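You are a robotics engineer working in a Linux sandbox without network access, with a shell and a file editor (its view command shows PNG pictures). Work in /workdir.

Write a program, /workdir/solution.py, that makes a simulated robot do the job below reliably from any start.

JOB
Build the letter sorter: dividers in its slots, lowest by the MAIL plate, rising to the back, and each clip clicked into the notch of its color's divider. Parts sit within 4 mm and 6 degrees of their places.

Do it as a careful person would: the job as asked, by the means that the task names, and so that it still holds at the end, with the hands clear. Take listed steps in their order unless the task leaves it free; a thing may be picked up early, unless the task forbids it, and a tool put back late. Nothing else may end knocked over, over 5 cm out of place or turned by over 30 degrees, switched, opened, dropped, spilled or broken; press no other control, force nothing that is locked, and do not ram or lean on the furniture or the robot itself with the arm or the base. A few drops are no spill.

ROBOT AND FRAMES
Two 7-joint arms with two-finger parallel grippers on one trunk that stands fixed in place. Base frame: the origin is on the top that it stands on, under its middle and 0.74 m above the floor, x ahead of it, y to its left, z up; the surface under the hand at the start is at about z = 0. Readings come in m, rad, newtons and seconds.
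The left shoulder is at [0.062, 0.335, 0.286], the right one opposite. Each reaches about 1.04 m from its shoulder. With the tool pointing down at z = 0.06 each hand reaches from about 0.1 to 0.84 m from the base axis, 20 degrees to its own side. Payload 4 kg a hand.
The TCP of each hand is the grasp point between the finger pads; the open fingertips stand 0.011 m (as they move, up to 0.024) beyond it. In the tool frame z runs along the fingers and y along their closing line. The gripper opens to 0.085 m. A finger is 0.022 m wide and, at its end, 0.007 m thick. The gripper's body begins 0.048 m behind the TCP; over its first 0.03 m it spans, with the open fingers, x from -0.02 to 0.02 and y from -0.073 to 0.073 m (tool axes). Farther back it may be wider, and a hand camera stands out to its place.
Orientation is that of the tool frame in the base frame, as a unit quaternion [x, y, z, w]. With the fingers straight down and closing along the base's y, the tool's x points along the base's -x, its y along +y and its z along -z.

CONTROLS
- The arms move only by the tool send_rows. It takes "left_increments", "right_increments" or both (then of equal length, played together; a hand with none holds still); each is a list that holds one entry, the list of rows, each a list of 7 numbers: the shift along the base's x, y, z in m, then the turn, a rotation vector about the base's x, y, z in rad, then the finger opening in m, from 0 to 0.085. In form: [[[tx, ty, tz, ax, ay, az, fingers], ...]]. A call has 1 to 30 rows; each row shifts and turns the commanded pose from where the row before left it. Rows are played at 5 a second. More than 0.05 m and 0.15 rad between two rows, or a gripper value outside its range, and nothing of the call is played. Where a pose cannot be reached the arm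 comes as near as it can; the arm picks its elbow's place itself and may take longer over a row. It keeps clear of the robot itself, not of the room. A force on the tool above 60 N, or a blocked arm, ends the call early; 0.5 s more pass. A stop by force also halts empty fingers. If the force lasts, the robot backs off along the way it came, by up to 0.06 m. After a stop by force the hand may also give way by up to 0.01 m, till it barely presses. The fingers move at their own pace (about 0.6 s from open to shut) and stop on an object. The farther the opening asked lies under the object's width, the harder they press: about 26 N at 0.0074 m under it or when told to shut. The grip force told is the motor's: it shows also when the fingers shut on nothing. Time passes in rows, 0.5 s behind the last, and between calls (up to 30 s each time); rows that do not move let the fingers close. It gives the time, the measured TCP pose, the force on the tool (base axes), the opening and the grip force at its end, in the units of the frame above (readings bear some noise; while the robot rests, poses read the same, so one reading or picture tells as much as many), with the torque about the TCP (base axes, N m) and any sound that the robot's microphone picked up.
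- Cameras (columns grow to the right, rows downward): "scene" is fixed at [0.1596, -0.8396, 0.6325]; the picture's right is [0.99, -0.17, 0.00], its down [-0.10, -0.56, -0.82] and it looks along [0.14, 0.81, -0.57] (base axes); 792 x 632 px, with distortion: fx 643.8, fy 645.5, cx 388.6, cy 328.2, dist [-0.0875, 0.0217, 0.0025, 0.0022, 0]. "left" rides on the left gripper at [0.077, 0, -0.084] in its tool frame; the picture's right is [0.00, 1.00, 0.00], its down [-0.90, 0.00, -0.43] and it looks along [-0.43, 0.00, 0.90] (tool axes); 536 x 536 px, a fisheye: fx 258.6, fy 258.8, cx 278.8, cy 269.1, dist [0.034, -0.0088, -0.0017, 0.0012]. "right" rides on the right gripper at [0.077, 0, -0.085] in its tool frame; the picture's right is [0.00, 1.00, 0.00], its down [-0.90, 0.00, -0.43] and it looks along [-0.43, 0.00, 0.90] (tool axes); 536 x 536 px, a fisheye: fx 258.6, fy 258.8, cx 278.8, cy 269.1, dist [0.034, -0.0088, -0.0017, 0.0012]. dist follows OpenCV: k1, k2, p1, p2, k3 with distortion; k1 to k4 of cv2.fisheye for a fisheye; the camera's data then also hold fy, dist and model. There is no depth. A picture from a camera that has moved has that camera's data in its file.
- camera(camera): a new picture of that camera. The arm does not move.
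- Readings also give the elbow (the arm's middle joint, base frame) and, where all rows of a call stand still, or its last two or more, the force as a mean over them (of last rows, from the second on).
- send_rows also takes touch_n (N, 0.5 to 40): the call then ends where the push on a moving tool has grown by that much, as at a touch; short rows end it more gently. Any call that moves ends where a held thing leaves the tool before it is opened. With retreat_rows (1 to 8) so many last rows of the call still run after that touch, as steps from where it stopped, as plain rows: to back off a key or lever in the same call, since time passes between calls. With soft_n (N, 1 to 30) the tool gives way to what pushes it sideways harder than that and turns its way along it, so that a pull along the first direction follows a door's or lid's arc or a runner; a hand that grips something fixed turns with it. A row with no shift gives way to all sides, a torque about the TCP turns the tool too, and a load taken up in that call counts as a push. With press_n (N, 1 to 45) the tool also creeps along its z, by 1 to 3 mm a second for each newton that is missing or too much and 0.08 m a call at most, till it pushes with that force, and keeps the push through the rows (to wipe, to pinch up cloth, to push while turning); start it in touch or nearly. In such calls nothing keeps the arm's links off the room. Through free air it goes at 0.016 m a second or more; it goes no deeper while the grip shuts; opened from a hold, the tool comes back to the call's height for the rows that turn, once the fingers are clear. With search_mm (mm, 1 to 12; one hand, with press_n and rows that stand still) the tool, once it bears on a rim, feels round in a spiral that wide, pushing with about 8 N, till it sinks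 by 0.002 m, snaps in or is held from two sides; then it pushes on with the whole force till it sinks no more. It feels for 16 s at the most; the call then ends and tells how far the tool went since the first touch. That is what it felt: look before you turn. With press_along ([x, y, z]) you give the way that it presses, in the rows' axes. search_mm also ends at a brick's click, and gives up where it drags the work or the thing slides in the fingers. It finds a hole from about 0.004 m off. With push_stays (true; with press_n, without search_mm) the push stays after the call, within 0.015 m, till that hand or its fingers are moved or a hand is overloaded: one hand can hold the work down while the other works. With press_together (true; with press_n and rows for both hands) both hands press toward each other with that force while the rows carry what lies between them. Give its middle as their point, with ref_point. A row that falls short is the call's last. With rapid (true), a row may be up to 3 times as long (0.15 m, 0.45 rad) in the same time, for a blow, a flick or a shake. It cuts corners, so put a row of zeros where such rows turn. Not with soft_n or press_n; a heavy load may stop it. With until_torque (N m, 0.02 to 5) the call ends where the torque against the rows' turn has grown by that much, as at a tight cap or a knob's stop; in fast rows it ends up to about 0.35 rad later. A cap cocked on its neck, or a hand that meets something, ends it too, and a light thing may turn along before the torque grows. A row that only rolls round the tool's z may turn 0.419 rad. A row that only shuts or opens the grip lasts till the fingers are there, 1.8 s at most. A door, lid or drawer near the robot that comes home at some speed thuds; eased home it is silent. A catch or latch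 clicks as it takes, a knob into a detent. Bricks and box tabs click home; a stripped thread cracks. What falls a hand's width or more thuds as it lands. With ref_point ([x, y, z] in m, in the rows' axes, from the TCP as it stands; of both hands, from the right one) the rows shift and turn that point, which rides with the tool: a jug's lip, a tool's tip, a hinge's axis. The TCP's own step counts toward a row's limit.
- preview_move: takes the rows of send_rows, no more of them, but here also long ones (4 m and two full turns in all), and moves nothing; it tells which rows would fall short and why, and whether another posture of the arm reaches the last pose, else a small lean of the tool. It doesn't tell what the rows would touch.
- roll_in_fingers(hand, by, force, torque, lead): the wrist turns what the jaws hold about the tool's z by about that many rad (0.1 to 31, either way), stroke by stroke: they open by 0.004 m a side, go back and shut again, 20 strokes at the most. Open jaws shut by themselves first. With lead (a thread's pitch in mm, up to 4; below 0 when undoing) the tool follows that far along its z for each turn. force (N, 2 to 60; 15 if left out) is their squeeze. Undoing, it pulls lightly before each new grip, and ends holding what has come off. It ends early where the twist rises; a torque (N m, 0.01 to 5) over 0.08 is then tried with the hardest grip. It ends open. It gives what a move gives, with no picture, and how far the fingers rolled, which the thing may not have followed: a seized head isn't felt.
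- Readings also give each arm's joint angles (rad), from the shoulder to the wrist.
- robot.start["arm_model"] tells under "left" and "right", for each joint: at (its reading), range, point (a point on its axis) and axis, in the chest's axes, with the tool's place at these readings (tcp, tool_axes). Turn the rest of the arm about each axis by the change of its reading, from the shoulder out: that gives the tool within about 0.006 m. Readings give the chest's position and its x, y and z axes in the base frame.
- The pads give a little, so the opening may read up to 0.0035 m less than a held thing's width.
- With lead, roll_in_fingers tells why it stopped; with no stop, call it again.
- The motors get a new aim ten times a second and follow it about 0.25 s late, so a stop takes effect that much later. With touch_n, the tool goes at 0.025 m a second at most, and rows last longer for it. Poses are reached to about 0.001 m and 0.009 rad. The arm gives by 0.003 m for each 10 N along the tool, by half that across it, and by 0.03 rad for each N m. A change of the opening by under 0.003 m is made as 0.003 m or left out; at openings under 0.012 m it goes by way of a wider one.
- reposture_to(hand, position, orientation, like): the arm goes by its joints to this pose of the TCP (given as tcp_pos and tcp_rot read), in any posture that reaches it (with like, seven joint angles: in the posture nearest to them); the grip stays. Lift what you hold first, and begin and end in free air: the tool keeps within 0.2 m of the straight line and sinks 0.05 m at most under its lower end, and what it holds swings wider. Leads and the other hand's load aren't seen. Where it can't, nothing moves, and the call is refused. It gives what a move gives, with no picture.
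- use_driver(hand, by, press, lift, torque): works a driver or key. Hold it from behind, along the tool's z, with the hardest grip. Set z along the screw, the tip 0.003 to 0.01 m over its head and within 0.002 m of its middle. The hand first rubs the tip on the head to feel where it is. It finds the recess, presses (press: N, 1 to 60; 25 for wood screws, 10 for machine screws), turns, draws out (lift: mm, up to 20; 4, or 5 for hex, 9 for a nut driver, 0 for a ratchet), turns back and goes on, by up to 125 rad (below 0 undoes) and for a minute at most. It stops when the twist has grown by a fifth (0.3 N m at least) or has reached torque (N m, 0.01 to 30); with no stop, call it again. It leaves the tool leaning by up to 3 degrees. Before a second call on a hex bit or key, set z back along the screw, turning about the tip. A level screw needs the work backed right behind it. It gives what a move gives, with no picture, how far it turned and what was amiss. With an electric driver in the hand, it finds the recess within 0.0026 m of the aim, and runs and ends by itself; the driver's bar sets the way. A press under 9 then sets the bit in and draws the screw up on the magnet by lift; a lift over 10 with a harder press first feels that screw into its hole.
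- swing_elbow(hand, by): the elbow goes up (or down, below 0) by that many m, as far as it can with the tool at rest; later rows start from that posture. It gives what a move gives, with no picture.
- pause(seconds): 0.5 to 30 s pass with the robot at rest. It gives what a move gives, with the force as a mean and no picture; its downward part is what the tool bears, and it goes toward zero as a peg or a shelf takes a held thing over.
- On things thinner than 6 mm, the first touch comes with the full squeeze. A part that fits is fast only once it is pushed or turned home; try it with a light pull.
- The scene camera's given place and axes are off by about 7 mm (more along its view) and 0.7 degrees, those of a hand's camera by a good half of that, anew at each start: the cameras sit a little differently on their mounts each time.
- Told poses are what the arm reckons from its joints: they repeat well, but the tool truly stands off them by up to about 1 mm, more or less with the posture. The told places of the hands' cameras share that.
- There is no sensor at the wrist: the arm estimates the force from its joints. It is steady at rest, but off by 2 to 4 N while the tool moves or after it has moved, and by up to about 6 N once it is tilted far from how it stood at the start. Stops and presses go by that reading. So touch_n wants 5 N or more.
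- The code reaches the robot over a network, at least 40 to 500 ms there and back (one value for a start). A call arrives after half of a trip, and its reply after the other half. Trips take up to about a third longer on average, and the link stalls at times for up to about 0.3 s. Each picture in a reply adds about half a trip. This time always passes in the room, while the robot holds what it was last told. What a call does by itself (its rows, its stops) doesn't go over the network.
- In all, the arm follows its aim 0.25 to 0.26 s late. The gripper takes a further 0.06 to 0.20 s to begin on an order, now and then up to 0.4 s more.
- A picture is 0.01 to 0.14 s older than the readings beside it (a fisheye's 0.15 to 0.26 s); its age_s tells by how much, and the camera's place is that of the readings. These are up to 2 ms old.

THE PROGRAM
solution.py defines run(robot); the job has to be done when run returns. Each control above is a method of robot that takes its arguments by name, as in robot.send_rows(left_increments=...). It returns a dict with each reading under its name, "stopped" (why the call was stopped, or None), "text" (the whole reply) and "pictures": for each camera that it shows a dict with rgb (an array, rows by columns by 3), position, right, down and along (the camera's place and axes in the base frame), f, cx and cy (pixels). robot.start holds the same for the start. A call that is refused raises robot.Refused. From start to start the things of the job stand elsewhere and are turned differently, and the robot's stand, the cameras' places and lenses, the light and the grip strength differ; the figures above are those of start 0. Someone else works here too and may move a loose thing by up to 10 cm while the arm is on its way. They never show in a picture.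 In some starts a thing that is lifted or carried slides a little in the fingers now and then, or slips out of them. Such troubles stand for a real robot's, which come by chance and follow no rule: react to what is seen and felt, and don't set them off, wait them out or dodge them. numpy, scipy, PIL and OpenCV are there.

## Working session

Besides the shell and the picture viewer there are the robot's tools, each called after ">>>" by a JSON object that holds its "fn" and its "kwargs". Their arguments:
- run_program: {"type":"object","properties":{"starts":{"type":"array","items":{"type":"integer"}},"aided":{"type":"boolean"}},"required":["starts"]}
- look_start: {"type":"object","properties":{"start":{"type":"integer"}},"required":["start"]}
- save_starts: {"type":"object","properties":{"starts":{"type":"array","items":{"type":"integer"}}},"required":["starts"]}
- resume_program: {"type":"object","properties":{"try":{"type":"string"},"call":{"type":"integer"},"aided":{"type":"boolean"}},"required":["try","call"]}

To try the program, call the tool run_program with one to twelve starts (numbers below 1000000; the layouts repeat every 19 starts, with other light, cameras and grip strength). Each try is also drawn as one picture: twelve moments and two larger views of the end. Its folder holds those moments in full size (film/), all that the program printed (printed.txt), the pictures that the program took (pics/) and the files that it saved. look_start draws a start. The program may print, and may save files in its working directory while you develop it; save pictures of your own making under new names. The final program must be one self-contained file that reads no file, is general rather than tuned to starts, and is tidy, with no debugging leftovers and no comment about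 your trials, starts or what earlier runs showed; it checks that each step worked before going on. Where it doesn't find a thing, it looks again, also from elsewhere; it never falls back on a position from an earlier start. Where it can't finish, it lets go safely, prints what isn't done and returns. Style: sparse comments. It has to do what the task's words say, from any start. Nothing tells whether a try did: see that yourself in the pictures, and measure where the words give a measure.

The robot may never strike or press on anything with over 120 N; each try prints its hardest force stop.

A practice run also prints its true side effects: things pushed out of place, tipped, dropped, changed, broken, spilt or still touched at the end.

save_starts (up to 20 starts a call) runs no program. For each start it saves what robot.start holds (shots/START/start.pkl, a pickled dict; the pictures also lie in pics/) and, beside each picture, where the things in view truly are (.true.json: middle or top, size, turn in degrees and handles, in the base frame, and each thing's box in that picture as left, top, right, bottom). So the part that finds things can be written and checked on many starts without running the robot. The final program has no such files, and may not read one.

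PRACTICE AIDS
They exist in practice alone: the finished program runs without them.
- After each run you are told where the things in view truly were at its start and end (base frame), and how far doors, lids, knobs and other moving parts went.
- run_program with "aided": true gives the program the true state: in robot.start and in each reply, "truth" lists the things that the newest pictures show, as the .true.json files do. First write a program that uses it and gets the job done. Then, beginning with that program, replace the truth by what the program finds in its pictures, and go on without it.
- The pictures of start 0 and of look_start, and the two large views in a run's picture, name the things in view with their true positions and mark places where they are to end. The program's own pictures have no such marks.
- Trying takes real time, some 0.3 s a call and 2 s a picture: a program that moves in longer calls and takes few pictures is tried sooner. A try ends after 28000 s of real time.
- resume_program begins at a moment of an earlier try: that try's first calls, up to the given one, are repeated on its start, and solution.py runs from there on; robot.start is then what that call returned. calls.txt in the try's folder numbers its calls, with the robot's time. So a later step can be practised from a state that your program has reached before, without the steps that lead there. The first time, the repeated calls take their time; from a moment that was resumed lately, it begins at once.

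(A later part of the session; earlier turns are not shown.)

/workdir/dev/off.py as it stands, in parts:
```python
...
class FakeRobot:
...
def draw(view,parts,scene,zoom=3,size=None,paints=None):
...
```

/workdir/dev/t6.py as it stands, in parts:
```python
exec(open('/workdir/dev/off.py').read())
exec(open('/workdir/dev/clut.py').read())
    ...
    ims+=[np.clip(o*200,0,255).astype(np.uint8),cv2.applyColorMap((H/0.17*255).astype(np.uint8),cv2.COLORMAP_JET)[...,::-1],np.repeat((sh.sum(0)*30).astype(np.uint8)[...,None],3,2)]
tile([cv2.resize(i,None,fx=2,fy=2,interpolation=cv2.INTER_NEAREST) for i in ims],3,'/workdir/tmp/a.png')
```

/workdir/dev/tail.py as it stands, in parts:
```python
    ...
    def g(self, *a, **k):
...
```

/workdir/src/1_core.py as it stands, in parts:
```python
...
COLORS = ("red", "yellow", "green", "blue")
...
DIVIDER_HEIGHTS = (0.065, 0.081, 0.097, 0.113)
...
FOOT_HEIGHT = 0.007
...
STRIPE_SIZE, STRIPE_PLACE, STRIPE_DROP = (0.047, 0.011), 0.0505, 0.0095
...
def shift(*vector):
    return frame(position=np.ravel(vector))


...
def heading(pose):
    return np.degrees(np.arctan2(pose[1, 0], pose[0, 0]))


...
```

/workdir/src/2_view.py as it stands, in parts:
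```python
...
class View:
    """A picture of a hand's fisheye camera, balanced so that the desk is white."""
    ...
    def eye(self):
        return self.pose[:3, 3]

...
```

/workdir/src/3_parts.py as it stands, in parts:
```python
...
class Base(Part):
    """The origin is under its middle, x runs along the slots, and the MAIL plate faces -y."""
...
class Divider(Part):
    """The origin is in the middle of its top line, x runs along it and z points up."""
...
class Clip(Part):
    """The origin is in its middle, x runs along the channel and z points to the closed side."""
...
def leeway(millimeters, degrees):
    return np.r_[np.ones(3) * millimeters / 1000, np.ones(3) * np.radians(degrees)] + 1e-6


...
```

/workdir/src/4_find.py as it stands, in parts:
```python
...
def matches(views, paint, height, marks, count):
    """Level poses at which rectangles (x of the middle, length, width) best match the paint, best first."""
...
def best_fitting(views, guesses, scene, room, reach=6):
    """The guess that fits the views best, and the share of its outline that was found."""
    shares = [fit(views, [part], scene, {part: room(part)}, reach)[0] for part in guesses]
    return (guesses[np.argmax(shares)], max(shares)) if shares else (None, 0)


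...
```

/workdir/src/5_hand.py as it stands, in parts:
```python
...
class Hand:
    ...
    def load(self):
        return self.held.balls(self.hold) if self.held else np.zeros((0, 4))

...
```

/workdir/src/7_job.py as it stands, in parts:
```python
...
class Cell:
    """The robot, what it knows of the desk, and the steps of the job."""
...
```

```bash
cd /workdir; cat runs/014_start0/printed.txt | cut -c1-260; ls -la runs/014_start0
```

```text
       other posture right [-0.44 -0.01 -0.11  2.01 -0.    1.14 -2.81] [-0.15 -0.01  0.18  2.02  0.01  1.14 -2.81]
       other posture right [ 0.97  0.05  0.14  1.95 -0.01  1.14  2.32] [ 0.81  0.05 -0.03  1.95  0.    1.14  2.3 ]
       no look right [0.1  0.09 0.2 ]
       no look right [0.21 0.15 0.2 ]
       no look right [0.21 0.03 0.2 ]
Looking again: the base moved while it was measured.
    88 back_off 
       no look right [0.1  0.09 0.2 ]
       no look right [0.21 0.15 0.2 ]
       no look right [0.21 0.03 0.2 ]
Looking again: the base moved while it was measured.
   155 back_off 
       other posture right [-0.62 -0.01 -0.13  2.02 -0.    1.14 -2.65] [-0.41 -0.02  0.08  2.02  0.    1.14 -2.65]
       no look right [0.21 0.14 0.2 ]
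       no look right [0.21 0.02 0.2 ]
       no look left [0.21 0.15 0.2 ]
       no look left [0.21 0.03 0.2 ]
   267 surveyed cpu 23 views..32 corr [[-2.7, 4.4, -7.1, 0.0, 0.0, 0.0], [5.3, -0.4, 2.0, -0.1, 0.0, -0.4]]
        base  [212.   90.9   0.3] yaw -90.0 up [0. 0. 1.] []
        red divider 0.065 [ 202.6 -106.    70.9] yaw 78.0 up [0. 0. 1.] []
        yellow divider 0.081 [165.1 325.9  86.4] yaw 90.3 up [0. 0. 1.] []
        green divider 0.097 [224.8 326.5 103.3] yaw 90.5 up [-0.  0.  1.] []
        blue divider 0.113 [ 261.1 -119.3  119.1] yaw 77.8 up [0. 0. 1.] []
        red clip  [ 252.6 -285.6    7.4] yaw 34.0 up [-0.  1. -0.] []
        yellow clip  [ 170.8 -352.6    7.1] yaw 90.2 up [-0.  1. -0.] []
        green clip  [ 250.6 -398.1    7.6] yaw 122.6 up [ 0.  1. -0.] []
        blue clip  [ 195.8 -268.5    7.2] yaw -106.6 up [-0.  1. -0.] []
   267 seat_divider red divider
       plans 89 cpu 0.5 [(np.float64(0.95), 'right', [5.0, -0.0, 3.0], 12, [0.17, 0.09, 0.07])]
      fit#0 [33] red divider 0.86 [-0.2, -0.5, 0.0, 0.0, 0.0, -0.1]
      fit#1 [34] red divider 0.69 [-0.0, -0.0, -0.0, -0.0, -0.0, 0.1]
       settle [0.5, -0.1, 0.1, -0.0, -0.0, 0.0]
       settle [-0.4, 0.0, -0.2, 0.1, 0.0, 0.0]
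       grip right 0.0039 22.1 [0.2, 1.1, -0.4]
   312 bring right base
      fit#2 [35] base 0.97 [0.2, -0.1, -0.2, 0.0, 0.0, -0.1]
      fit#3 [35] base 0.97 [0.0, 0.0, -0.2, 0.0, 0.0, 0.0]
      fit#4 [37, 36] base 0.93 [1.0, 0.2, 0.9, -0.0, -0.0, -0.2]
      fit#5 [37, 36] base 0.94 [-0.1, -0.1, 0.5, -0.0, -0.0, 0.0]
      fit#6 [37, 36] red divider 0.63 [-0.9, -0.1, 0.8, -0.0, 0.4, 0.1]
      fit#7 [37, 36] red divider 0.63 [1.2, -0.0, 10.6, -0.0, 0.4, 0.1]
      fit#8 [37, 36] red divider 0.63 [0.8, -0.1, 1.2, -0.0, 10.4, 0.0]
      fit#9 [37, 36] red divider 0.64 [-2.5, -0.1, 0.1, 0.0, -9.6, 0.1]
      fit#10 [37, 36] red divider 0.64 [7.9, -0.0, 9.8, -0.1, 20.4, 0.0]
      fit#11 [37, 36] red divider 0.64 [-5.3, -0.0, 9.0, 0.0, -19.6, 0.1]
      fit#12 [37, 36] red divider 0.63 [3.3, -0.0, 20.4, -0.0, 0.4, 0.1]
       settle [-0.4, 0.6, 1.5, 0.3, 0.4, 0.2]
       feel 15.4 of 23.0 [0.1, -0.3, 2.3] 
   340 seat_divider yellow divider
       plans 26 cpu 0.4 [(np.float64(1.5), 'right', [-55.0, 0.0, 3.0], 12, [0.2, 0.09, 0.09])]
      fit#13 [38] yellow divider 0.68 [-0.2, 0.2, 0.0, 0.0, 0.0, 0.2]
      fit#14 [39] yellow divider 0.78 [-0.1, 0.3, 0.0, -0.0, -0.0, 0.2]
       settle [-0.3, -0.2, -0.1, -0.1, -0.0, -0.3]
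       settle [-0.0, -0.0, -0.3, -0.3, -0.0, 0.1]
       grip right 0.0039 22.5 [-0.9, 0.3, -0.6]
   370 bring right base
      fit#15 [40] base 0.88 [-0.4, 0.1, -0.5, -0.0, 0.0, -0.0]; red divider 0.55 [0.5, -0.1, -0.5, 0.0, -0.0, -0.0]
      fit#16 [40] base 0.89 [0.0, 0.0, -0.3, -0.0, 0.0, -0.0]; red divider 0.56 [-0.0, -0.1, -0.3, -0.0, -0.0, 0.1]
      fit#17 [42, 41] base 0.92 [0.9, 0.2, -0.3, 0.0, -0.0, -0.0]; red divider 0.82 [-0.9, -0.2, -0.3, -0.0, 0.0, -0.0]
      fit#18 [42, 41] base 0.92 [0.1, 0.1, -0.2, -0.0, -0.0, -0.0]; red divider 0.83 [-0.1, 0.2, -0.2, 0.0, -0.0, 0.1]
      fit#19 [42, 41] yellow divider 0.80 [-1.8, 0.0, 0.7, -0.0, -0.0, -0.0]
       settle [-0.3, -0.1, 0.2, 0.4, -0.1, 0.3]
       feel 7.9 of 23.0 [1.7, 0.9, 0.8] 
      fit#20 [44, 43] base 0.91 [0.0, 0.3, -0.0, -0.0, -0.0, 0.0]; red divider 0.84 [-0.1, -0.3, -0.0, 0.0, -0.0, 0.0]
      fit#21 [44, 43] base 0.91 [0.1, 0.0, 0.0, -0.0, -0.0, -0.0]; red divider 0.84 [-0.0, 0.1, 0.0, 0.0, -0.0, -0.0]
      fit#22 [44, 43] yellow divider 0.68 [-1.0, 0.2, 2.6, -0.0, -3.1, 0.1]
      fit#23 [44, 43] yellow divider 0.68 [-3.0, 0.2, 12.4, -0.0, -3.1, 0.1]
      fit#24 [44, 43] yellow divider 0.67 [-3.9, 0.2, 11.1, -0.0, -13.1, 0.1]
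      fit#25 [44, 43] yellow divider 0.68 [0.5, 0.2, -6.3, 0.0, 6.9, 0.0]
      fit#26 [44, 43] yellow divider 0.66 [-13.5, 0.2, 27.4, 0.0, -23.1, 0.1]
      fit#27 [44, 43] yellow divider 0.67 [1.8, 0.2, -5.3, 0.0, 16.8, 0.0]
      fit#28 [44, 43] yellow divider 0.67 [-5.1, 0.3, 22.1, 0.0, -3.1, 0.0]
       settle [-0.2, -0.2, -0.2, 0.1, -0.1, -0.2]
       feel 17.5 of 23.0 [1.7, 0.6, 1.6] 
   420 seat_divider green divider
       plans 137 cpu 1.2 [(np.float64(0.65), 'right', [-5.0, 0.0, 3.0], 12, [0.23, 0.09, 0.11])]
      fit#29 [45] green divider 0.89 [0.0, -0.3, 0.0, -0.0, -0.0, 0.1]
      fit#30 [46] green divider 0.80 [-0.0, 0.1, 0.0, 0.0, 0.0, 0.3]
       settle [-0.1, 0.3, 0.2, 0.1, -0.1, -0.0]
       settle [0.0, -0.5, 0.4, 0.0, -0.2, -0.0]
       grip right 0.0039 22.4 [-0.2, 0.4, 3.5]
   444 bring right base
      fit#31 [47] base 0.88 [-1.0, -0.5, -0.1, 0.0, 0.0, 0.2]; red divider 0.72 [0.9, 0.5, -0.1, 0.0, 0.0, 0.2]; yellow divider 0.71 [-0.9, -0.5, -0.1, 0.0, 0.0, 0.2]
      fit#32 [47] base 0.88 [-0.1, -0.0, -0.1, 0.0, 0.0, -0.0]; red divider 0.72 [0.1, -0.1, -0.1, -0.0, 0.0, -0.1]; yellow divider 0.72 [-0.1, -0.2, -0.1, 0.1, -0.0, 0.1]
      fit#33 [49, 48] base 0.93 [0.2, 0.5, -0.1, 0.0, -0.0, 0.1]; red divider 0.83 [-0.3, -0.5, -0.1, 0.0, 0.0, 0.1]; yellow divider 0.79 [0.2, 0.5, -0.1, 0.0, 0.0, 0.1]
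      fit#34 [49, 48] base 0.93 [-0.1, 0.1, -0.1, 0.0, -0.0, 0.0]; red divider 0.83 [0.0, 0.0, -0.1, 0.1, -0.0, -0.1]; yellow divider 0.79 [-0.0, -0.1, -0.1, 0.0, 0.0, -0.0]
      fit#35 [49, 48] green divider 0.79 [-1.8, 0.4, -0.5, 0.0, 0.3, 0.2]
       settle [0.5, -0.1, -0.2, 0.2, 0.0, -0.1]
       feel 16.9 of 23.0 [-0.5, 0.8, 1.6] 
   474 seat_divider blue divider
       plans 309 cpu 1.8 [(np.float64(0.42), 'left', [0.0, 0.0, 3.0], 0, [0.25, 0.09, 0.12])]
      fit#36 [50] blue divider 0.75 [3.4, -1.5, -0.0, -0.1, -0.0, -0.3]
      fit#37 [51] blue divider 0.60 [0.4, 0.4, -0.0, -0.1, -0.0, 0.2]
       settle [-1.0, -0.5, 0.0, -0.4, 0.4, -0.3]
       settle [0.1, 0.3, 0.2, 0.0, -0.0, 0.2]
       grip left 0.0039 22.1 [-0.9, 1.1, 2.1]
   506 bring left base
      fit#38 [52] base 0.30 [-0.2, 0.6, -0.0, 0.0, -0.0, -0.6]; red divider 0.65 [0.6, -0.6, -0.0, -0.0, -0.0, -0.6]; yellow divider 0.76 [-0.3, 0.6, -0.0, 0.0, -0.0, -0.6]; green divider 0.75 [0.0, -0.6, -0.0, -0.0, 0.0, -0.6]
      fit#39 [52] base 0.32 [0.0, -0.1, -0.0, 0.0, -0.0, 0.0]; red divider 0.65 [0.0, 0.0, -0.0, 0.0, -0.0, -0.0]; yellow divider 0.76 [-0.1, 0.1, -0.0, 0.1, 0.0, -0.1]; green divider 0.75 [-0.2, 0.3, -0.0, -0.2, 0.0, 0.2]
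       no look right [0.41 0.05 0.19]
       no look right [ 0.42 -0.01  0.2 ]
      fit#40 [54, 53] base 0.90 [-0.8, -0.7, 0.3, 0.0, 0.0, -0.1]; red divider 0.85 [0.8, 0.7, 0.3, -0.0, -0.0, -0.1]; yellow divider 0.53 [-0.8, -0.7, 0.3, 0.0, -0.0, -0.1]; green divider 0.63 [0.8, 0.7, 0.3, 0.0, 0.0, -0.1]
      fit#41 [54, 53] base 0.91 [-0.0, 0.1, -0.0, 0.0, 0.0, 0.1]; red divider 0.85 [-0.0, 0.2, -0.0, 0.0, 0.0, -0.1]; yellow divider 0.54 [0.2, -0.1, -0.0, -0.0, 0.0, -0.1]; green divider 0.63 [0.2, -0.2, -0.0, -0.0, -0.0, 0.0]
      fit#42 [54, 53] blue divider 0.73 [-4.3, 0.5, -0.4, 0.0, 0.1, -0.4]
       settle [-0.4, -0.4, 0.1, 0.0, -0.4, 0.1]
       feel 16.9 of 23.0 [-0.4, 1.3, 1.0] 
   536 back_off 
   599 surveyed cpu 16 views..63 corr [[-2.7, 4.4, -7.1, 0.0, 0.0, 0.0], [5.3, -0.4, 2.0, -0.1, 0.0, -0.4]]
        base  [213.6  91.2   0.5] yaw -90.5 up [0. 0. 1.] ['blue divider']
        yellow divider 0.081 [197.   92.3  88.8] yaw 89.5 up [-0.  0.  1.] []
        blue divider 0.113 [253.5  92.3 122.1] yaw 89.8 up [ 0. -0.  1.] []
        red clip  [ 252.5 -285.6    7.3] yaw 33.7 up [-0.  1. -0.] []
        yellow clip  [ 170.5 -352.7    6.9] yaw 89.9 up [-0.  1. -0.] []
        green clip  [ 250.6 -398.1    7.6] yaw 121.9 up [ 0.  1. -0.] []
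        blue clip  [ 195.6 -268.4    6.8] yaw -106.6 up [0. 1. 0.] []
Looking again: not all dividers are to be seen.
   599 back_off 
Not done: the red divider is not in its slot; the yellow divider is not in its slot; the green divider is not in its slot; the red clip is not clicked on; the yellow clip is not clicked on; the green clip is not clicked on; the blue clip is not clicked on.
cpu 55.134336672
total 58632
drwxr-xr-x  4 agent agent     4096 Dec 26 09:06 .
drwxr-xr-x 20 agent agent     4096 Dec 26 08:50 ..
-rw-r--r--  1 agent agent     6353 Jan  1  1970 calls.txt
drwxr-xr-x  2 agent agent     4096 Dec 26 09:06 film
-rw-r--r--  1 agent agent  1284264 Jan  1  1970 film.png
-rw-r--r--  1 agent agent 58637134 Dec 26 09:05 log.pkl
drwxr-xr-x  2 agent agent     4096 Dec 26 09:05 pics
-rw-r--r--  1 agent agent     8696 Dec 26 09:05 printed.txt
-rw-r--r--  1 agent agent    76400 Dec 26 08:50 solution.py
```

View /workdir/runs/014_start0/film.png

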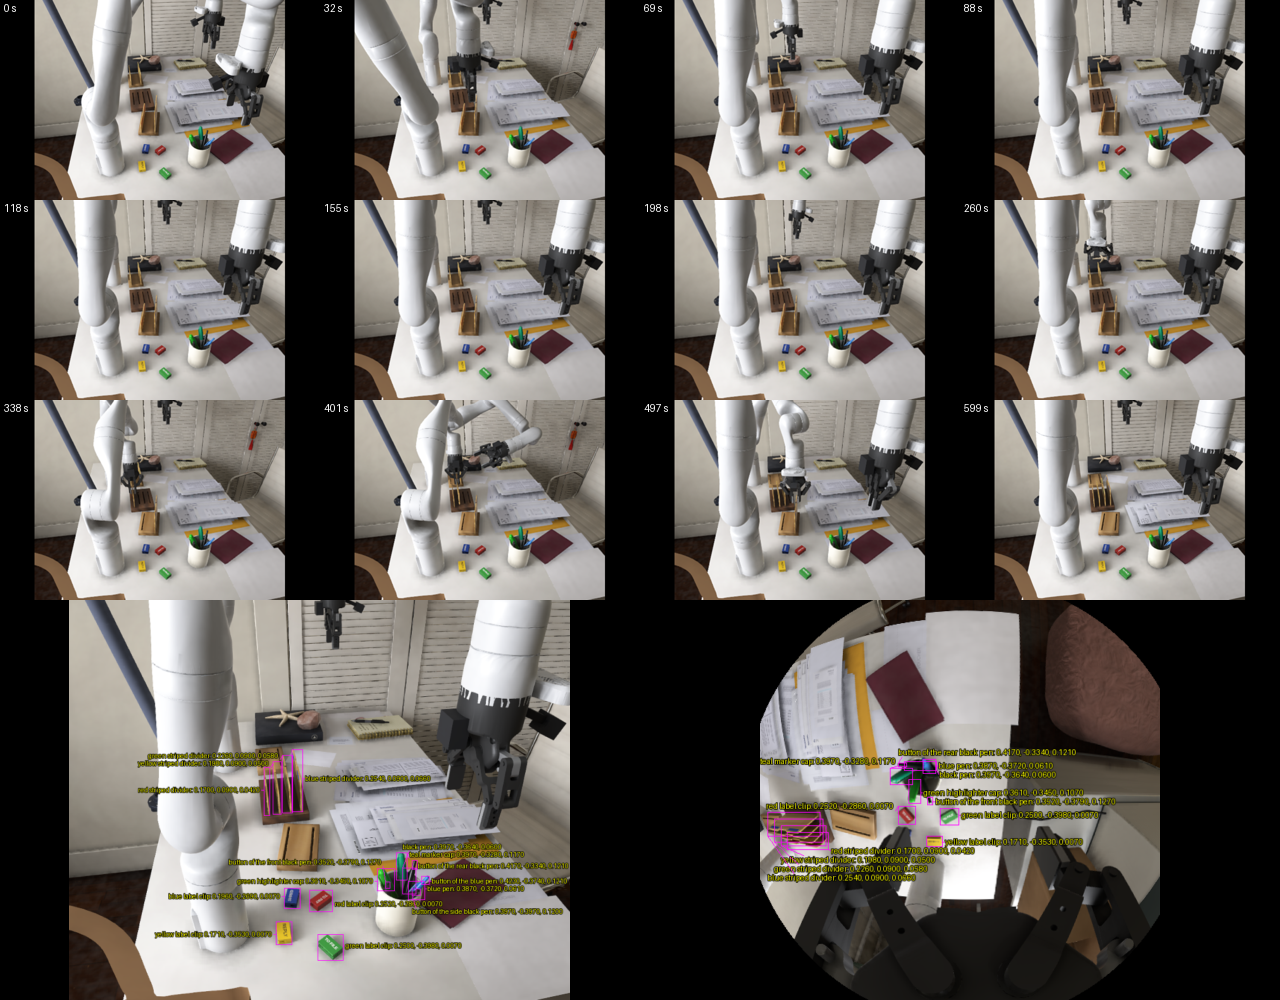

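```bash
cd /workdir; ls runs/014_start0/pics | wc -l; ls -la --time-style=full-iso runs/ ; ls -la --time-style=full-iso runs/007_start*/data.pkl runs/007_start*/solution.py;  head -40 runs/014_start0/calls.txt; cat dev/off.py
```

```text
134
total 80
drwxr-xr-x 20 agent agent 4096 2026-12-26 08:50:01.533192478 +0000 .
drwxr-xr-x  9 agent agent 4096 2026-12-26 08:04:03.077076131 +0000 ..
drwxr-xr-x  3 agent agent 4096 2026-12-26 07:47:43.765034825 +0000 002_start9
drwxr-xr-x  4 agent agent 4096 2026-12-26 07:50:02.181040663 +0000 003_start9
drwxr-xr-x  4 agent agent 4096 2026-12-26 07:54:45.029052593 +0000 004_start9
drwxr-xr-x  4 agent agent 4096 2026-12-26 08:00:59.389068383 +0000 005_start9
drwxr-xr-x  4 agent agent 4096 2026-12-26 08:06:04.369081246 +0000 006_start2
drwxr-xr-x  4 agent agent 4096 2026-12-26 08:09:27.805089827 +0000 007_start0
drwxr-xr-x  4 agent agent 4096 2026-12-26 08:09:29.529089900 +0000 007_start11
drwxr-xr-x  4 agent agent 4096 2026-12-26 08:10:01.709091257 +0000 007_start17
drwxr-xr-x  4 agent agent 4096 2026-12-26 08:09:25.853089745 +0000 007_start22
drwxr-xr-x  4 agent agent 4096 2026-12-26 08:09:47.885090674 +0000 007_start4
drwxr-xr-x  4 agent agent 4096 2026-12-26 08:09:27.069089796 +0000 007_start8
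drwxr-xr-x  4 agent agent 4096 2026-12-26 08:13:59.029101267 +0000 008_start0
drwxr-xr-x  4 agent agent 4096 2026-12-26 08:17:34.681110363 +0000 009_start0
drwxr-xr-x  4 agent agent 4096 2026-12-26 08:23:31.317125405 +0000 010_start0
drwxr-xr-x  4 agent agent 4096 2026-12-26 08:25:36.405130681 +0000 011_start0
drwxr-xr-x  4 agent agent 4096 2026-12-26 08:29:06.765139554 +0000 012_start0
drwxr-xr-x  4 agent agent 4096 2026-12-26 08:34:36.741153471 +0000 013_start0
drwxr-xr-x  4 agent agent 4096 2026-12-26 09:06:05.593233140 +0000 014_start0
-rw-r--r-- 1 agent agent 18913120 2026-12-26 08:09:16.645089356 +0000 runs/007_start0/data.pkl
-rw-r--r-- 1 agent agent    20303 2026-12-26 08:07:03.414730447 +0000 runs/007_start0/solution.py
-rw-r--r-- 1 agent agent 18045417 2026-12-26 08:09:18.873089450 +0000 runs/007_start11/data.pkl
-rw-r--r-- 1 agent agent    20303 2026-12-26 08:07:03.590500152 +0000 runs/007_start11/solution.py
-rw-r--r-- 1 agent agent 18913163 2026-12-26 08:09:52.069090850 +0000 runs/007_start17/data.pkl
-rw-r--r-- 1 agent agent    20303 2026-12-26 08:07:34.184918775 +0000 runs/007_start17/solution.py
-rw-r--r-- 1 agent agent 18913273 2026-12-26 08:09:14.209089254 +0000 runs/007_start22/data.pkl
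-rw-r--r-- 1 agent agent    20303 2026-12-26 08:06:59.520918901 +0000 runs/007_start22/solution.py
-rw-r--r-- 1 agent agent 18915906 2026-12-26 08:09:36.997090215 +0000 runs/007_start4/data.pkl
-rw-r--r-- 1 agent agent    20303 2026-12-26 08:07:31.041936047 +0000 runs/007_start4/solution.py
-rw-r--r-- 1 agent agent 18912908 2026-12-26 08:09:16.013089330 +0000 runs/007_start8/data.pkl
-rw-r--r-- 1 agent agent    20303 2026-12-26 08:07:03.364134060 +0000 runs/007_start8/solution.py
1 7.0 s reposture_to
2 14.4 s reposture_to
3 15.5 s pause
4 15.6 s camera
5 23.5 s reposture_to
6 24.6 s pause
7 24.7 s camera
8 32.3 s reposture_to
9 33.4 s pause
10 33.5 s camera
11 36.0 s reposture_to
12 37.0 s pause
13 37.1 s camera
14 44.5 s reposture_to
15 45.5 s pause
16 45.6 s camera
17 52.1 s reposture_to
18 53.6 s reposture_to
19 54.6 s pause
20 54.7 s camera
21 57.0 s reposture_to
22 58.1 s pause
23 58.2 s camera
24 61.1 s reposture_to
25 62.1 s pause
26 62.2 s camera
27 69.5 s reposture_to
28 70.5 s pause
29 70.6 s camera
30 77.3 s reposture_to
31 83.0 s reposture_to
32 84.1 s pause
33 84.2 s camera
34 88.2 s reposture_to
35 89.7 s reposture_to
36 90.8 s pause
37 90.8 s camera
38 93.3 s reposture_to
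39 94.4 s pause
40 94.5 s camera
import glob, pickle, sys, os, json
from cam import tile, grid
for f in sorted(glob.glob('/workdir/src/[1-8]_*.py')): exec(compile(open(f).read(),f,'exec'))
np.set_printoptions(precision=2,suppress=True,linewidth=200)
class FakeRobot:
    class Refused(Exception): pass
class FakeCell:
    def __init__(s,start):
        s.robot=FakeRobot(); s.robot.start=start; s.reply=start; s.hands=[Hand('right',s),Hand('left',s)]
def load_survey(f):
    D=pickle.load(open(f,'rb')); st=dict(D['start'],pictures=D['startpics'])
    c=FakeCell(st); H={h.name:h for h in c.hands}; V=[]
    for v in D['views']:
        c.reply=v['reply']; w=View(v['pic'],H[v['hand']]); w.tag=v['tag']; V.append(w)
    T={t['name']:t for v in D['views'] for t in v['reply'].get('truth',[])}
    T.update({t['name']:t for t in D['truth']})
    return c,V,T
SURVEYS=sorted(glob.glob('/workdir/runs/00[67]*/data.pkl'))
def u8(v): return np.clip(v.rgb*200,0,255).astype(np.uint8)
def draw(view,parts,scene,zoom=3,size=None,paints=None):
    os_=[Outline(view,p,scene,paints) for p in parts]; os_=[o for o in os_ if len(o.local)]
    im=cv2.resize(u8(view),None,fx=zoom,fy=zoom,interpolation=cv2.INTER_CUBIC)
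    pts=[]
    for o in os_:
        o.measure(3)
        uv=(view.project(o.points)+0.5)*zoom-0.5; pts.append(uv)
        for p,f,m in zip(uv,o.found,o.miss):
            cv2.circle(im,(int(p[0]*16),int(p[1]*16)),14,(0,255,255) if f and abs(m)<1.5 else (255,0,255),-1,cv2.LINE_AA,4)
    if size:
        c=np.vstack(pts).mean(0).astype(int) if pts else np.array(im.shape[:2])//2
        im=np.pad(im,((size,size),(size,size),(0,0)))[c[1]+size//2:c[1]+size+size//2,c[0]+size//2:c[0]+size+size//2]
    return im
def six(p): return np.r_[p[:3,3]*1000,np.degrees(Rotation.from_matrix(p[:3,:3]).as_rotvec())]
def true_base(T):
    b=T['letter sorter base']; return shift(b['centre'][0],b['centre'][1],0)@turn(Z,b['yaw'])
def DEBUG(*a): pass
def calibrate(c,V,T):
    for h in c.hands:
        base=Base(true_base(T)); W=[v for v in V if v.tag=='calib' and v.hand is h]
        fit(W,[base],[],{base:leeway((10,10,0),(0,0,5)),h:leeway(4,0.4)},14)
    return base
def err(part,t):
    c=part.box()[0][:3,3]; return 'd',(c-t['centre'])*1000,'%.1f'%((heading(part.pose)-t['yaw']+90)%180-90)
```

```bash
cd /workdir; df -h . | tail -1; ls runs/014_start0/pics | head -12; cat > dev/rep.py <<'EOF'
exec(open('/workdir/dev/off.py').read())
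class Log:
    def __init__(s, run):
        s.dir = run if os.path.isdir(run) else glob.glob('/workdir/runs/%s' % run)[0]
        s.D = D = pickle.load(open(s.dir + '/log.pkl', 'rb'))
        s.robot = FakeRobot(); s.robot.start = D['start']
        s.cell = Cell(s.robot); s.H = {h.name: h for h in s.cell.hands}; s.cache = {}
        s.files = [f for f in sorted(glob.glob(s.dir + '/pics/*.png')) if not os.path.basename(f).startswith('000')]
    def view(s, n, corr=True):
        v = s.D['views'][n]; h = s.H[v['hand']]
        s.cell.reply = v['reply']; h.mounts = list(v['mounts'])
        if corr: h.correction = v['corr'].copy()
        if n not in s.cache:
            pic = dict(v['pic'])
            if 'rgb' not in pic: pic['rgb'] = cv2.imread(s.files[v.get('k', n)])[..., ::-1]
            s.cache[n] = View(pic, h); s.cache[n].n = n
        return s.cache[n]
    def make(s, states):
        out = []
        for kind, color, height, pose, carried in states:
            p = Base(pose.copy()) if kind == 'Base' else Divider(color, height, pose.copy()) if kind == 'Divider' else Clip(color, pose.copy())
            p.names = carried; out.append(p)
        by = {p.name: p for p in out}
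        for p in out:
            for n in p.names:
                if n in by: (p.take if isinstance(p, Base) else p.carried.append)(by[n])
        return by
    def fit(s, k, after=True):
        F = s.D['fits'][k]; V = [s.view(n) for n in F['views']]
        for v, o in zip(V, F['offsets']): v.offset = o.copy() if after else np.eye(4); v.hand.correction = F['corr'][v.hand.name].copy()
        names = [p for p in s.make(F['parts'])]
        allst = {n: st for n, st in zip(s.make(F['scene']), F['scene'])}
        allst.update(zip(names, F['after'] if after else F['parts']))
        by = s.make(list(allst.values()))
        return V, [by[n] for n in names], list(by.values())
    def show(s, ks, out, zoom=3, size=600, cols=3):
        ims = []
        for k in ks:
            V, P, S = s.fit(k)
            for v in V:
                im = np.ascontiguousarray(draw(v, P, S, zoom, size)); cv2.putText(im, 'fit %d view %d' % (k, v.n), (5, 20), 0, 0.6, (255, 0, 0), 2); ims.append(im)
        save(ims, out, cols)
def save(ims, out, cols=3):
    h, w = max(i.shape[0] for i in ims), max(i.shape[1] for i in ims)
    ims = [np.pad(i, ((0, h - i.shape[0]), (0, w - i.shape[1]), (0, 0))) for i in ims]
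    ims += [np.zeros_like(ims[0])] * (-len(ims) % cols)
    cv2.imwrite('/workdir/tmp/' + out, np.vstack([np.hstack(ims[i:i + cols]) for i in range(0, len(ims), cols)])[..., ::-1])
EOF
cat > dev/t7.py <<'EOF'
exec(open('/workdir/dev/rep.py').read())
L=Log('014_start0')
for n in (0,5,40): print(np.abs(cv2.imread(L.files[n])[...,::-1].astype(int)-L.D['views'][n]['pic']['rgb']).max(), L.files[n])
L.show([19,22,14,37],'a.png',zoom=2.5,size=620)
EOF
cd dev; python t7.py
```

```text
/dev/vda        252G  1.9G   80G   3% /
000_left.json
000_left.png
000_right.json
000_right.png
000_scene.json
000_scene.png
006_right.json
006_right.png
010_right.json
010_right.png
014_right.json
014_right.png
0 /workdir/runs/014_start0/pics/006_right.png
0 /workdir/runs/014_start0/pics/026_left.png
0 /workdir/runs/014_start0/pics/205_right.png
```

View /workdir/tmp/a.png

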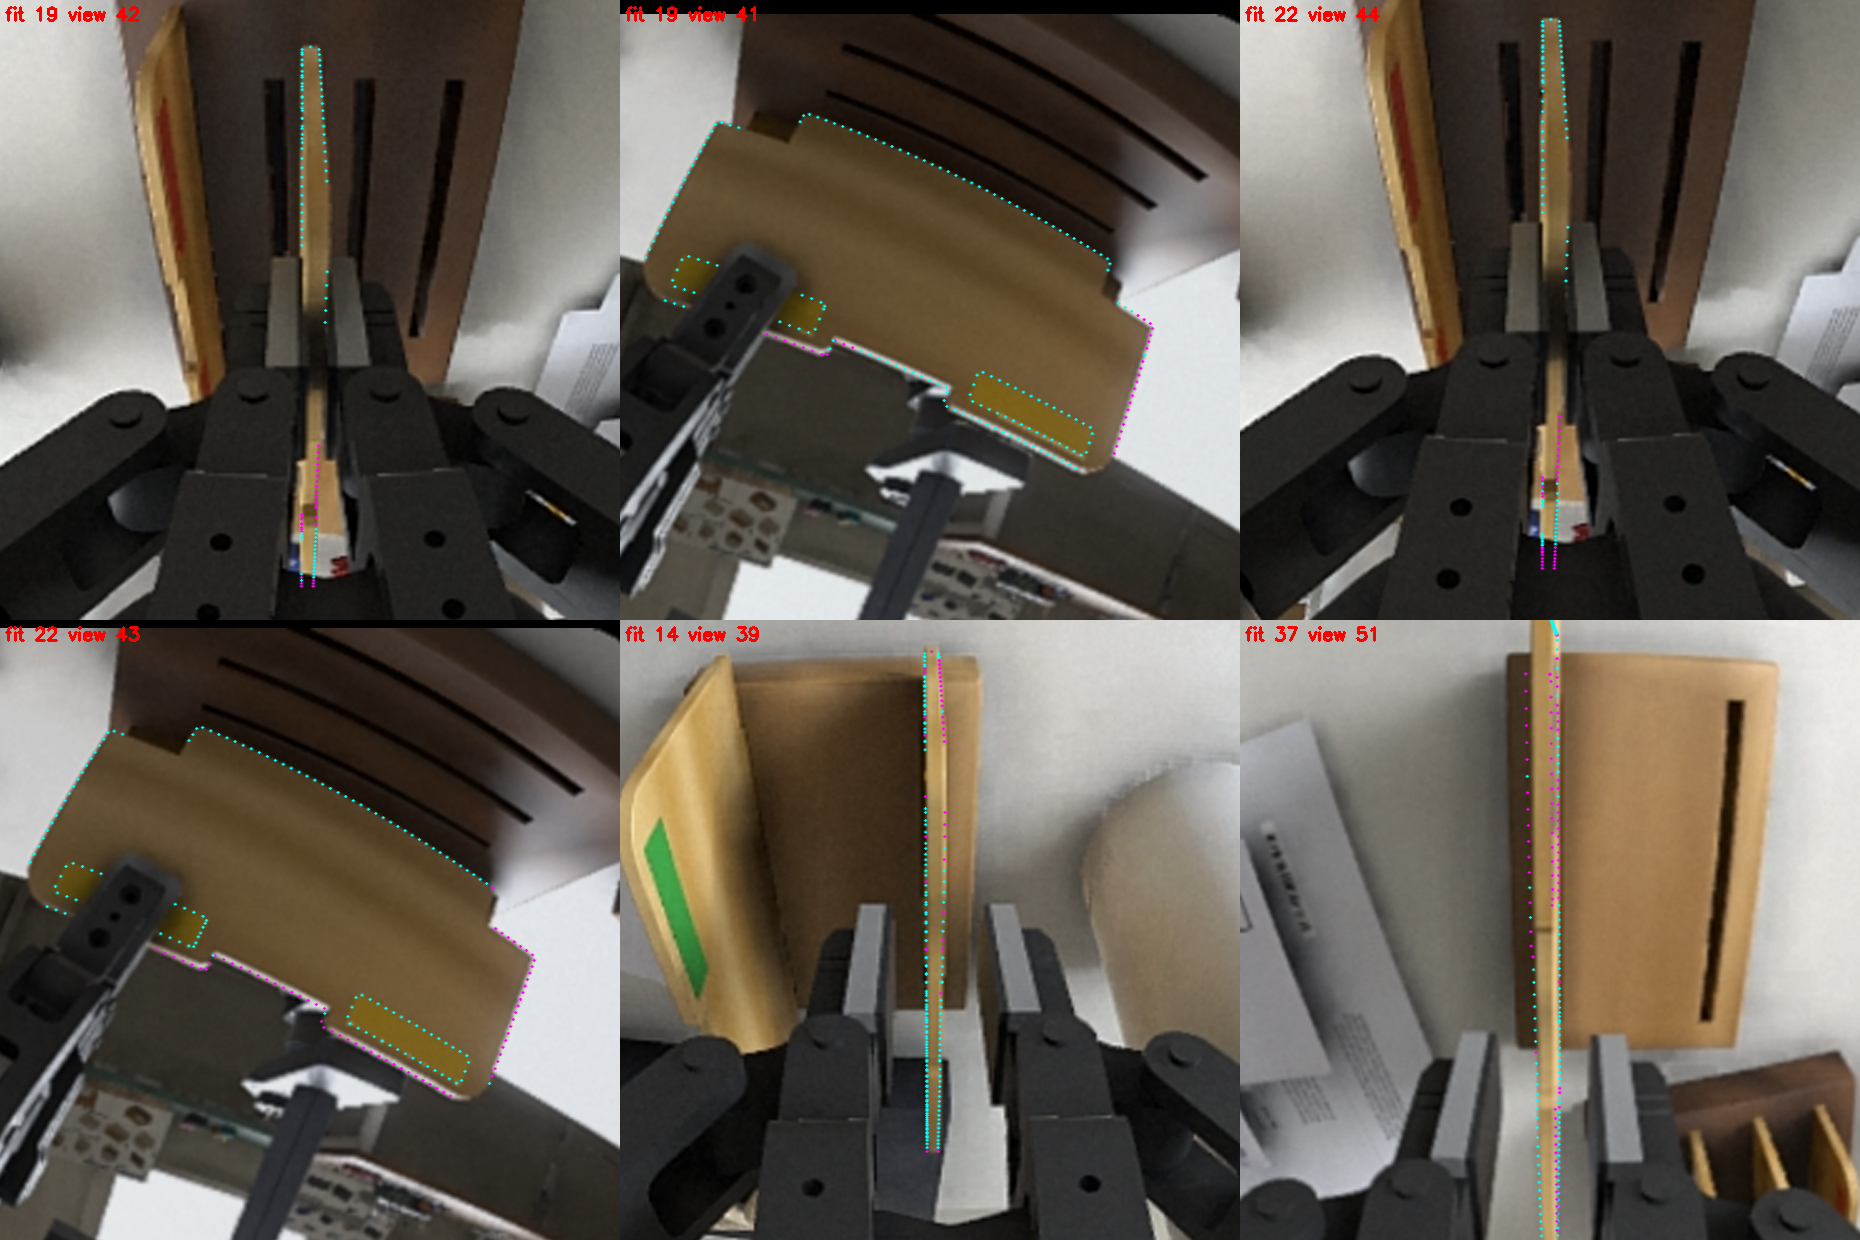

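```bash
cd /workdir; python - <<'EOF'
import json,glob
for s in range(19):
    T={}
    for f in glob.glob(f'shots/{s}/pics/*.true.json'):
        d=json.load(open(f))
        for t in (d if isinstance(d,list) else d.get('things',d)):
            T[t['name']]=t
    if s==0: print(list(T)); print(T['letter sorter base'])
    b=T.get('letter sorter base'); print(s, b and (b.get('centre'), b.get('yaw')))
EOF
cat > dev/t8.py <<'EOF'
exec(open('/workdir/dev/rep.py').read())
L=Log('014_start0')
V=[L.view(n) for n in range(55,64)]
import time
t=time.time()
stripes = [(side * STRIPE_PLACE, STRIPE_SIZE[0], 0.005) for side in (-1, 1)]
for color, height in itertools.product(COLORS, DIVIDER_HEIGHTS):
    guesses = [Divider(color, height, pose @ shift(0, 0, STRIPE_DROP)) for pose in matches(V, color, FOOT_HEIGHT + height - STRIPE_DROP, stripes, 1)]
    g0=[np.round(g.pose[:3,3]*1000) for g in guesses]
    d,s=best_fitting(V, guesses, [], lambda _: leeway((10, 10, 1), (0.3, 0.5, 5)))
    print(color,height,g0,d and (np.round(d.pose[:3,3]*1000,1),round(heading(d.pose),1)),round(s,2))
print(time.time()-t)
save([u8(v) for v in V],'a.png')
EOF
cd dev; python t8.py
```

```text
['red striped divider', 'yellow striped divider', 'green striped divider', 'blue striped divider', 'red label clip', 'yellow label clip', 'green label clip', 'blue label clip', 'button of the blue pen', 'button of the side black pen', 'button of the front black pen', 'button of the rear black pen', 'teal marker cap', 'green highlighter cap', 'blue pen', 'black pen']
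red 0.065 [] None 0
red 0.081 [] None 0
red 0.097 [array([ 638., -558.,  104.])] (array([ 632.8, -562.2,  104.1]), np.float64(-2.4)) 0.1
red 0.113 [array([ 636., -550.,  120.])] (array([ 629.2, -555.2,  120. ]), np.float64(-2.2)) 0.08
yellow 0.065 [array([182., 112.,  72.])] (array([183. ,  97.2,  71.9]), np.float64(100.1)) 0.24
yellow 0.081 [array([198.,  92.,  88.])] (array([197. ,  92.3,  88.8]), np.float64(89.5)) 0.47
yellow 0.097 [array([224.,  92., 104.])] (array([225.1,  92.1, 105.2]), np.float64(90.1)) 0.42
yellow 0.113 [array([594., 350., 120.])] (array([594.6, 350.5, 120. ]), np.float64(4.4)) 0.09
green 0.065 [array([ 316., -362.,   72.])] (array([ 321.6, -360. ,   71.9]), np.float64(8.9)) 0.04
green 0.081 [array([ 336., -388.,   88.])] (array([ 336.7, -392.5,   88. ]), np.float64(41.4)) 0.03
green 0.097 [array([ 340., -390.,  104.])] (array([ 340.6, -387.6,  104. ]), np.float64(55.0)) 0.04
green 0.113 [array([ 362., -398.,  120.])] (array([ 363.9, -396.5,  120.1]), np.float64(87.9)) 0.04
blue 0.065 [array([208., 142.,  72.])] (array([195.7, 134.7,  71.9]), np.float64(90.3)) 0.22
blue 0.081 [array([222., 134.,  88.])] (array([224.6, 128. ,  90. ]), np.float64(90.0)) 0.27
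blue 0.097 [array([238., 106., 104.])] (array([244.6, 104.3, 104.8]), np.float64(94.0)) 0.27
blue 0.113 [array([254.,  92., 120.])] (array([253.5,  92.3, 122.1]), np.float64(89.8)) 0.57
9.711132287979126Traceback (most recent call last):
  File "<stdin>", line 8, in <module>
KeyError: 'letter sorter base'
```

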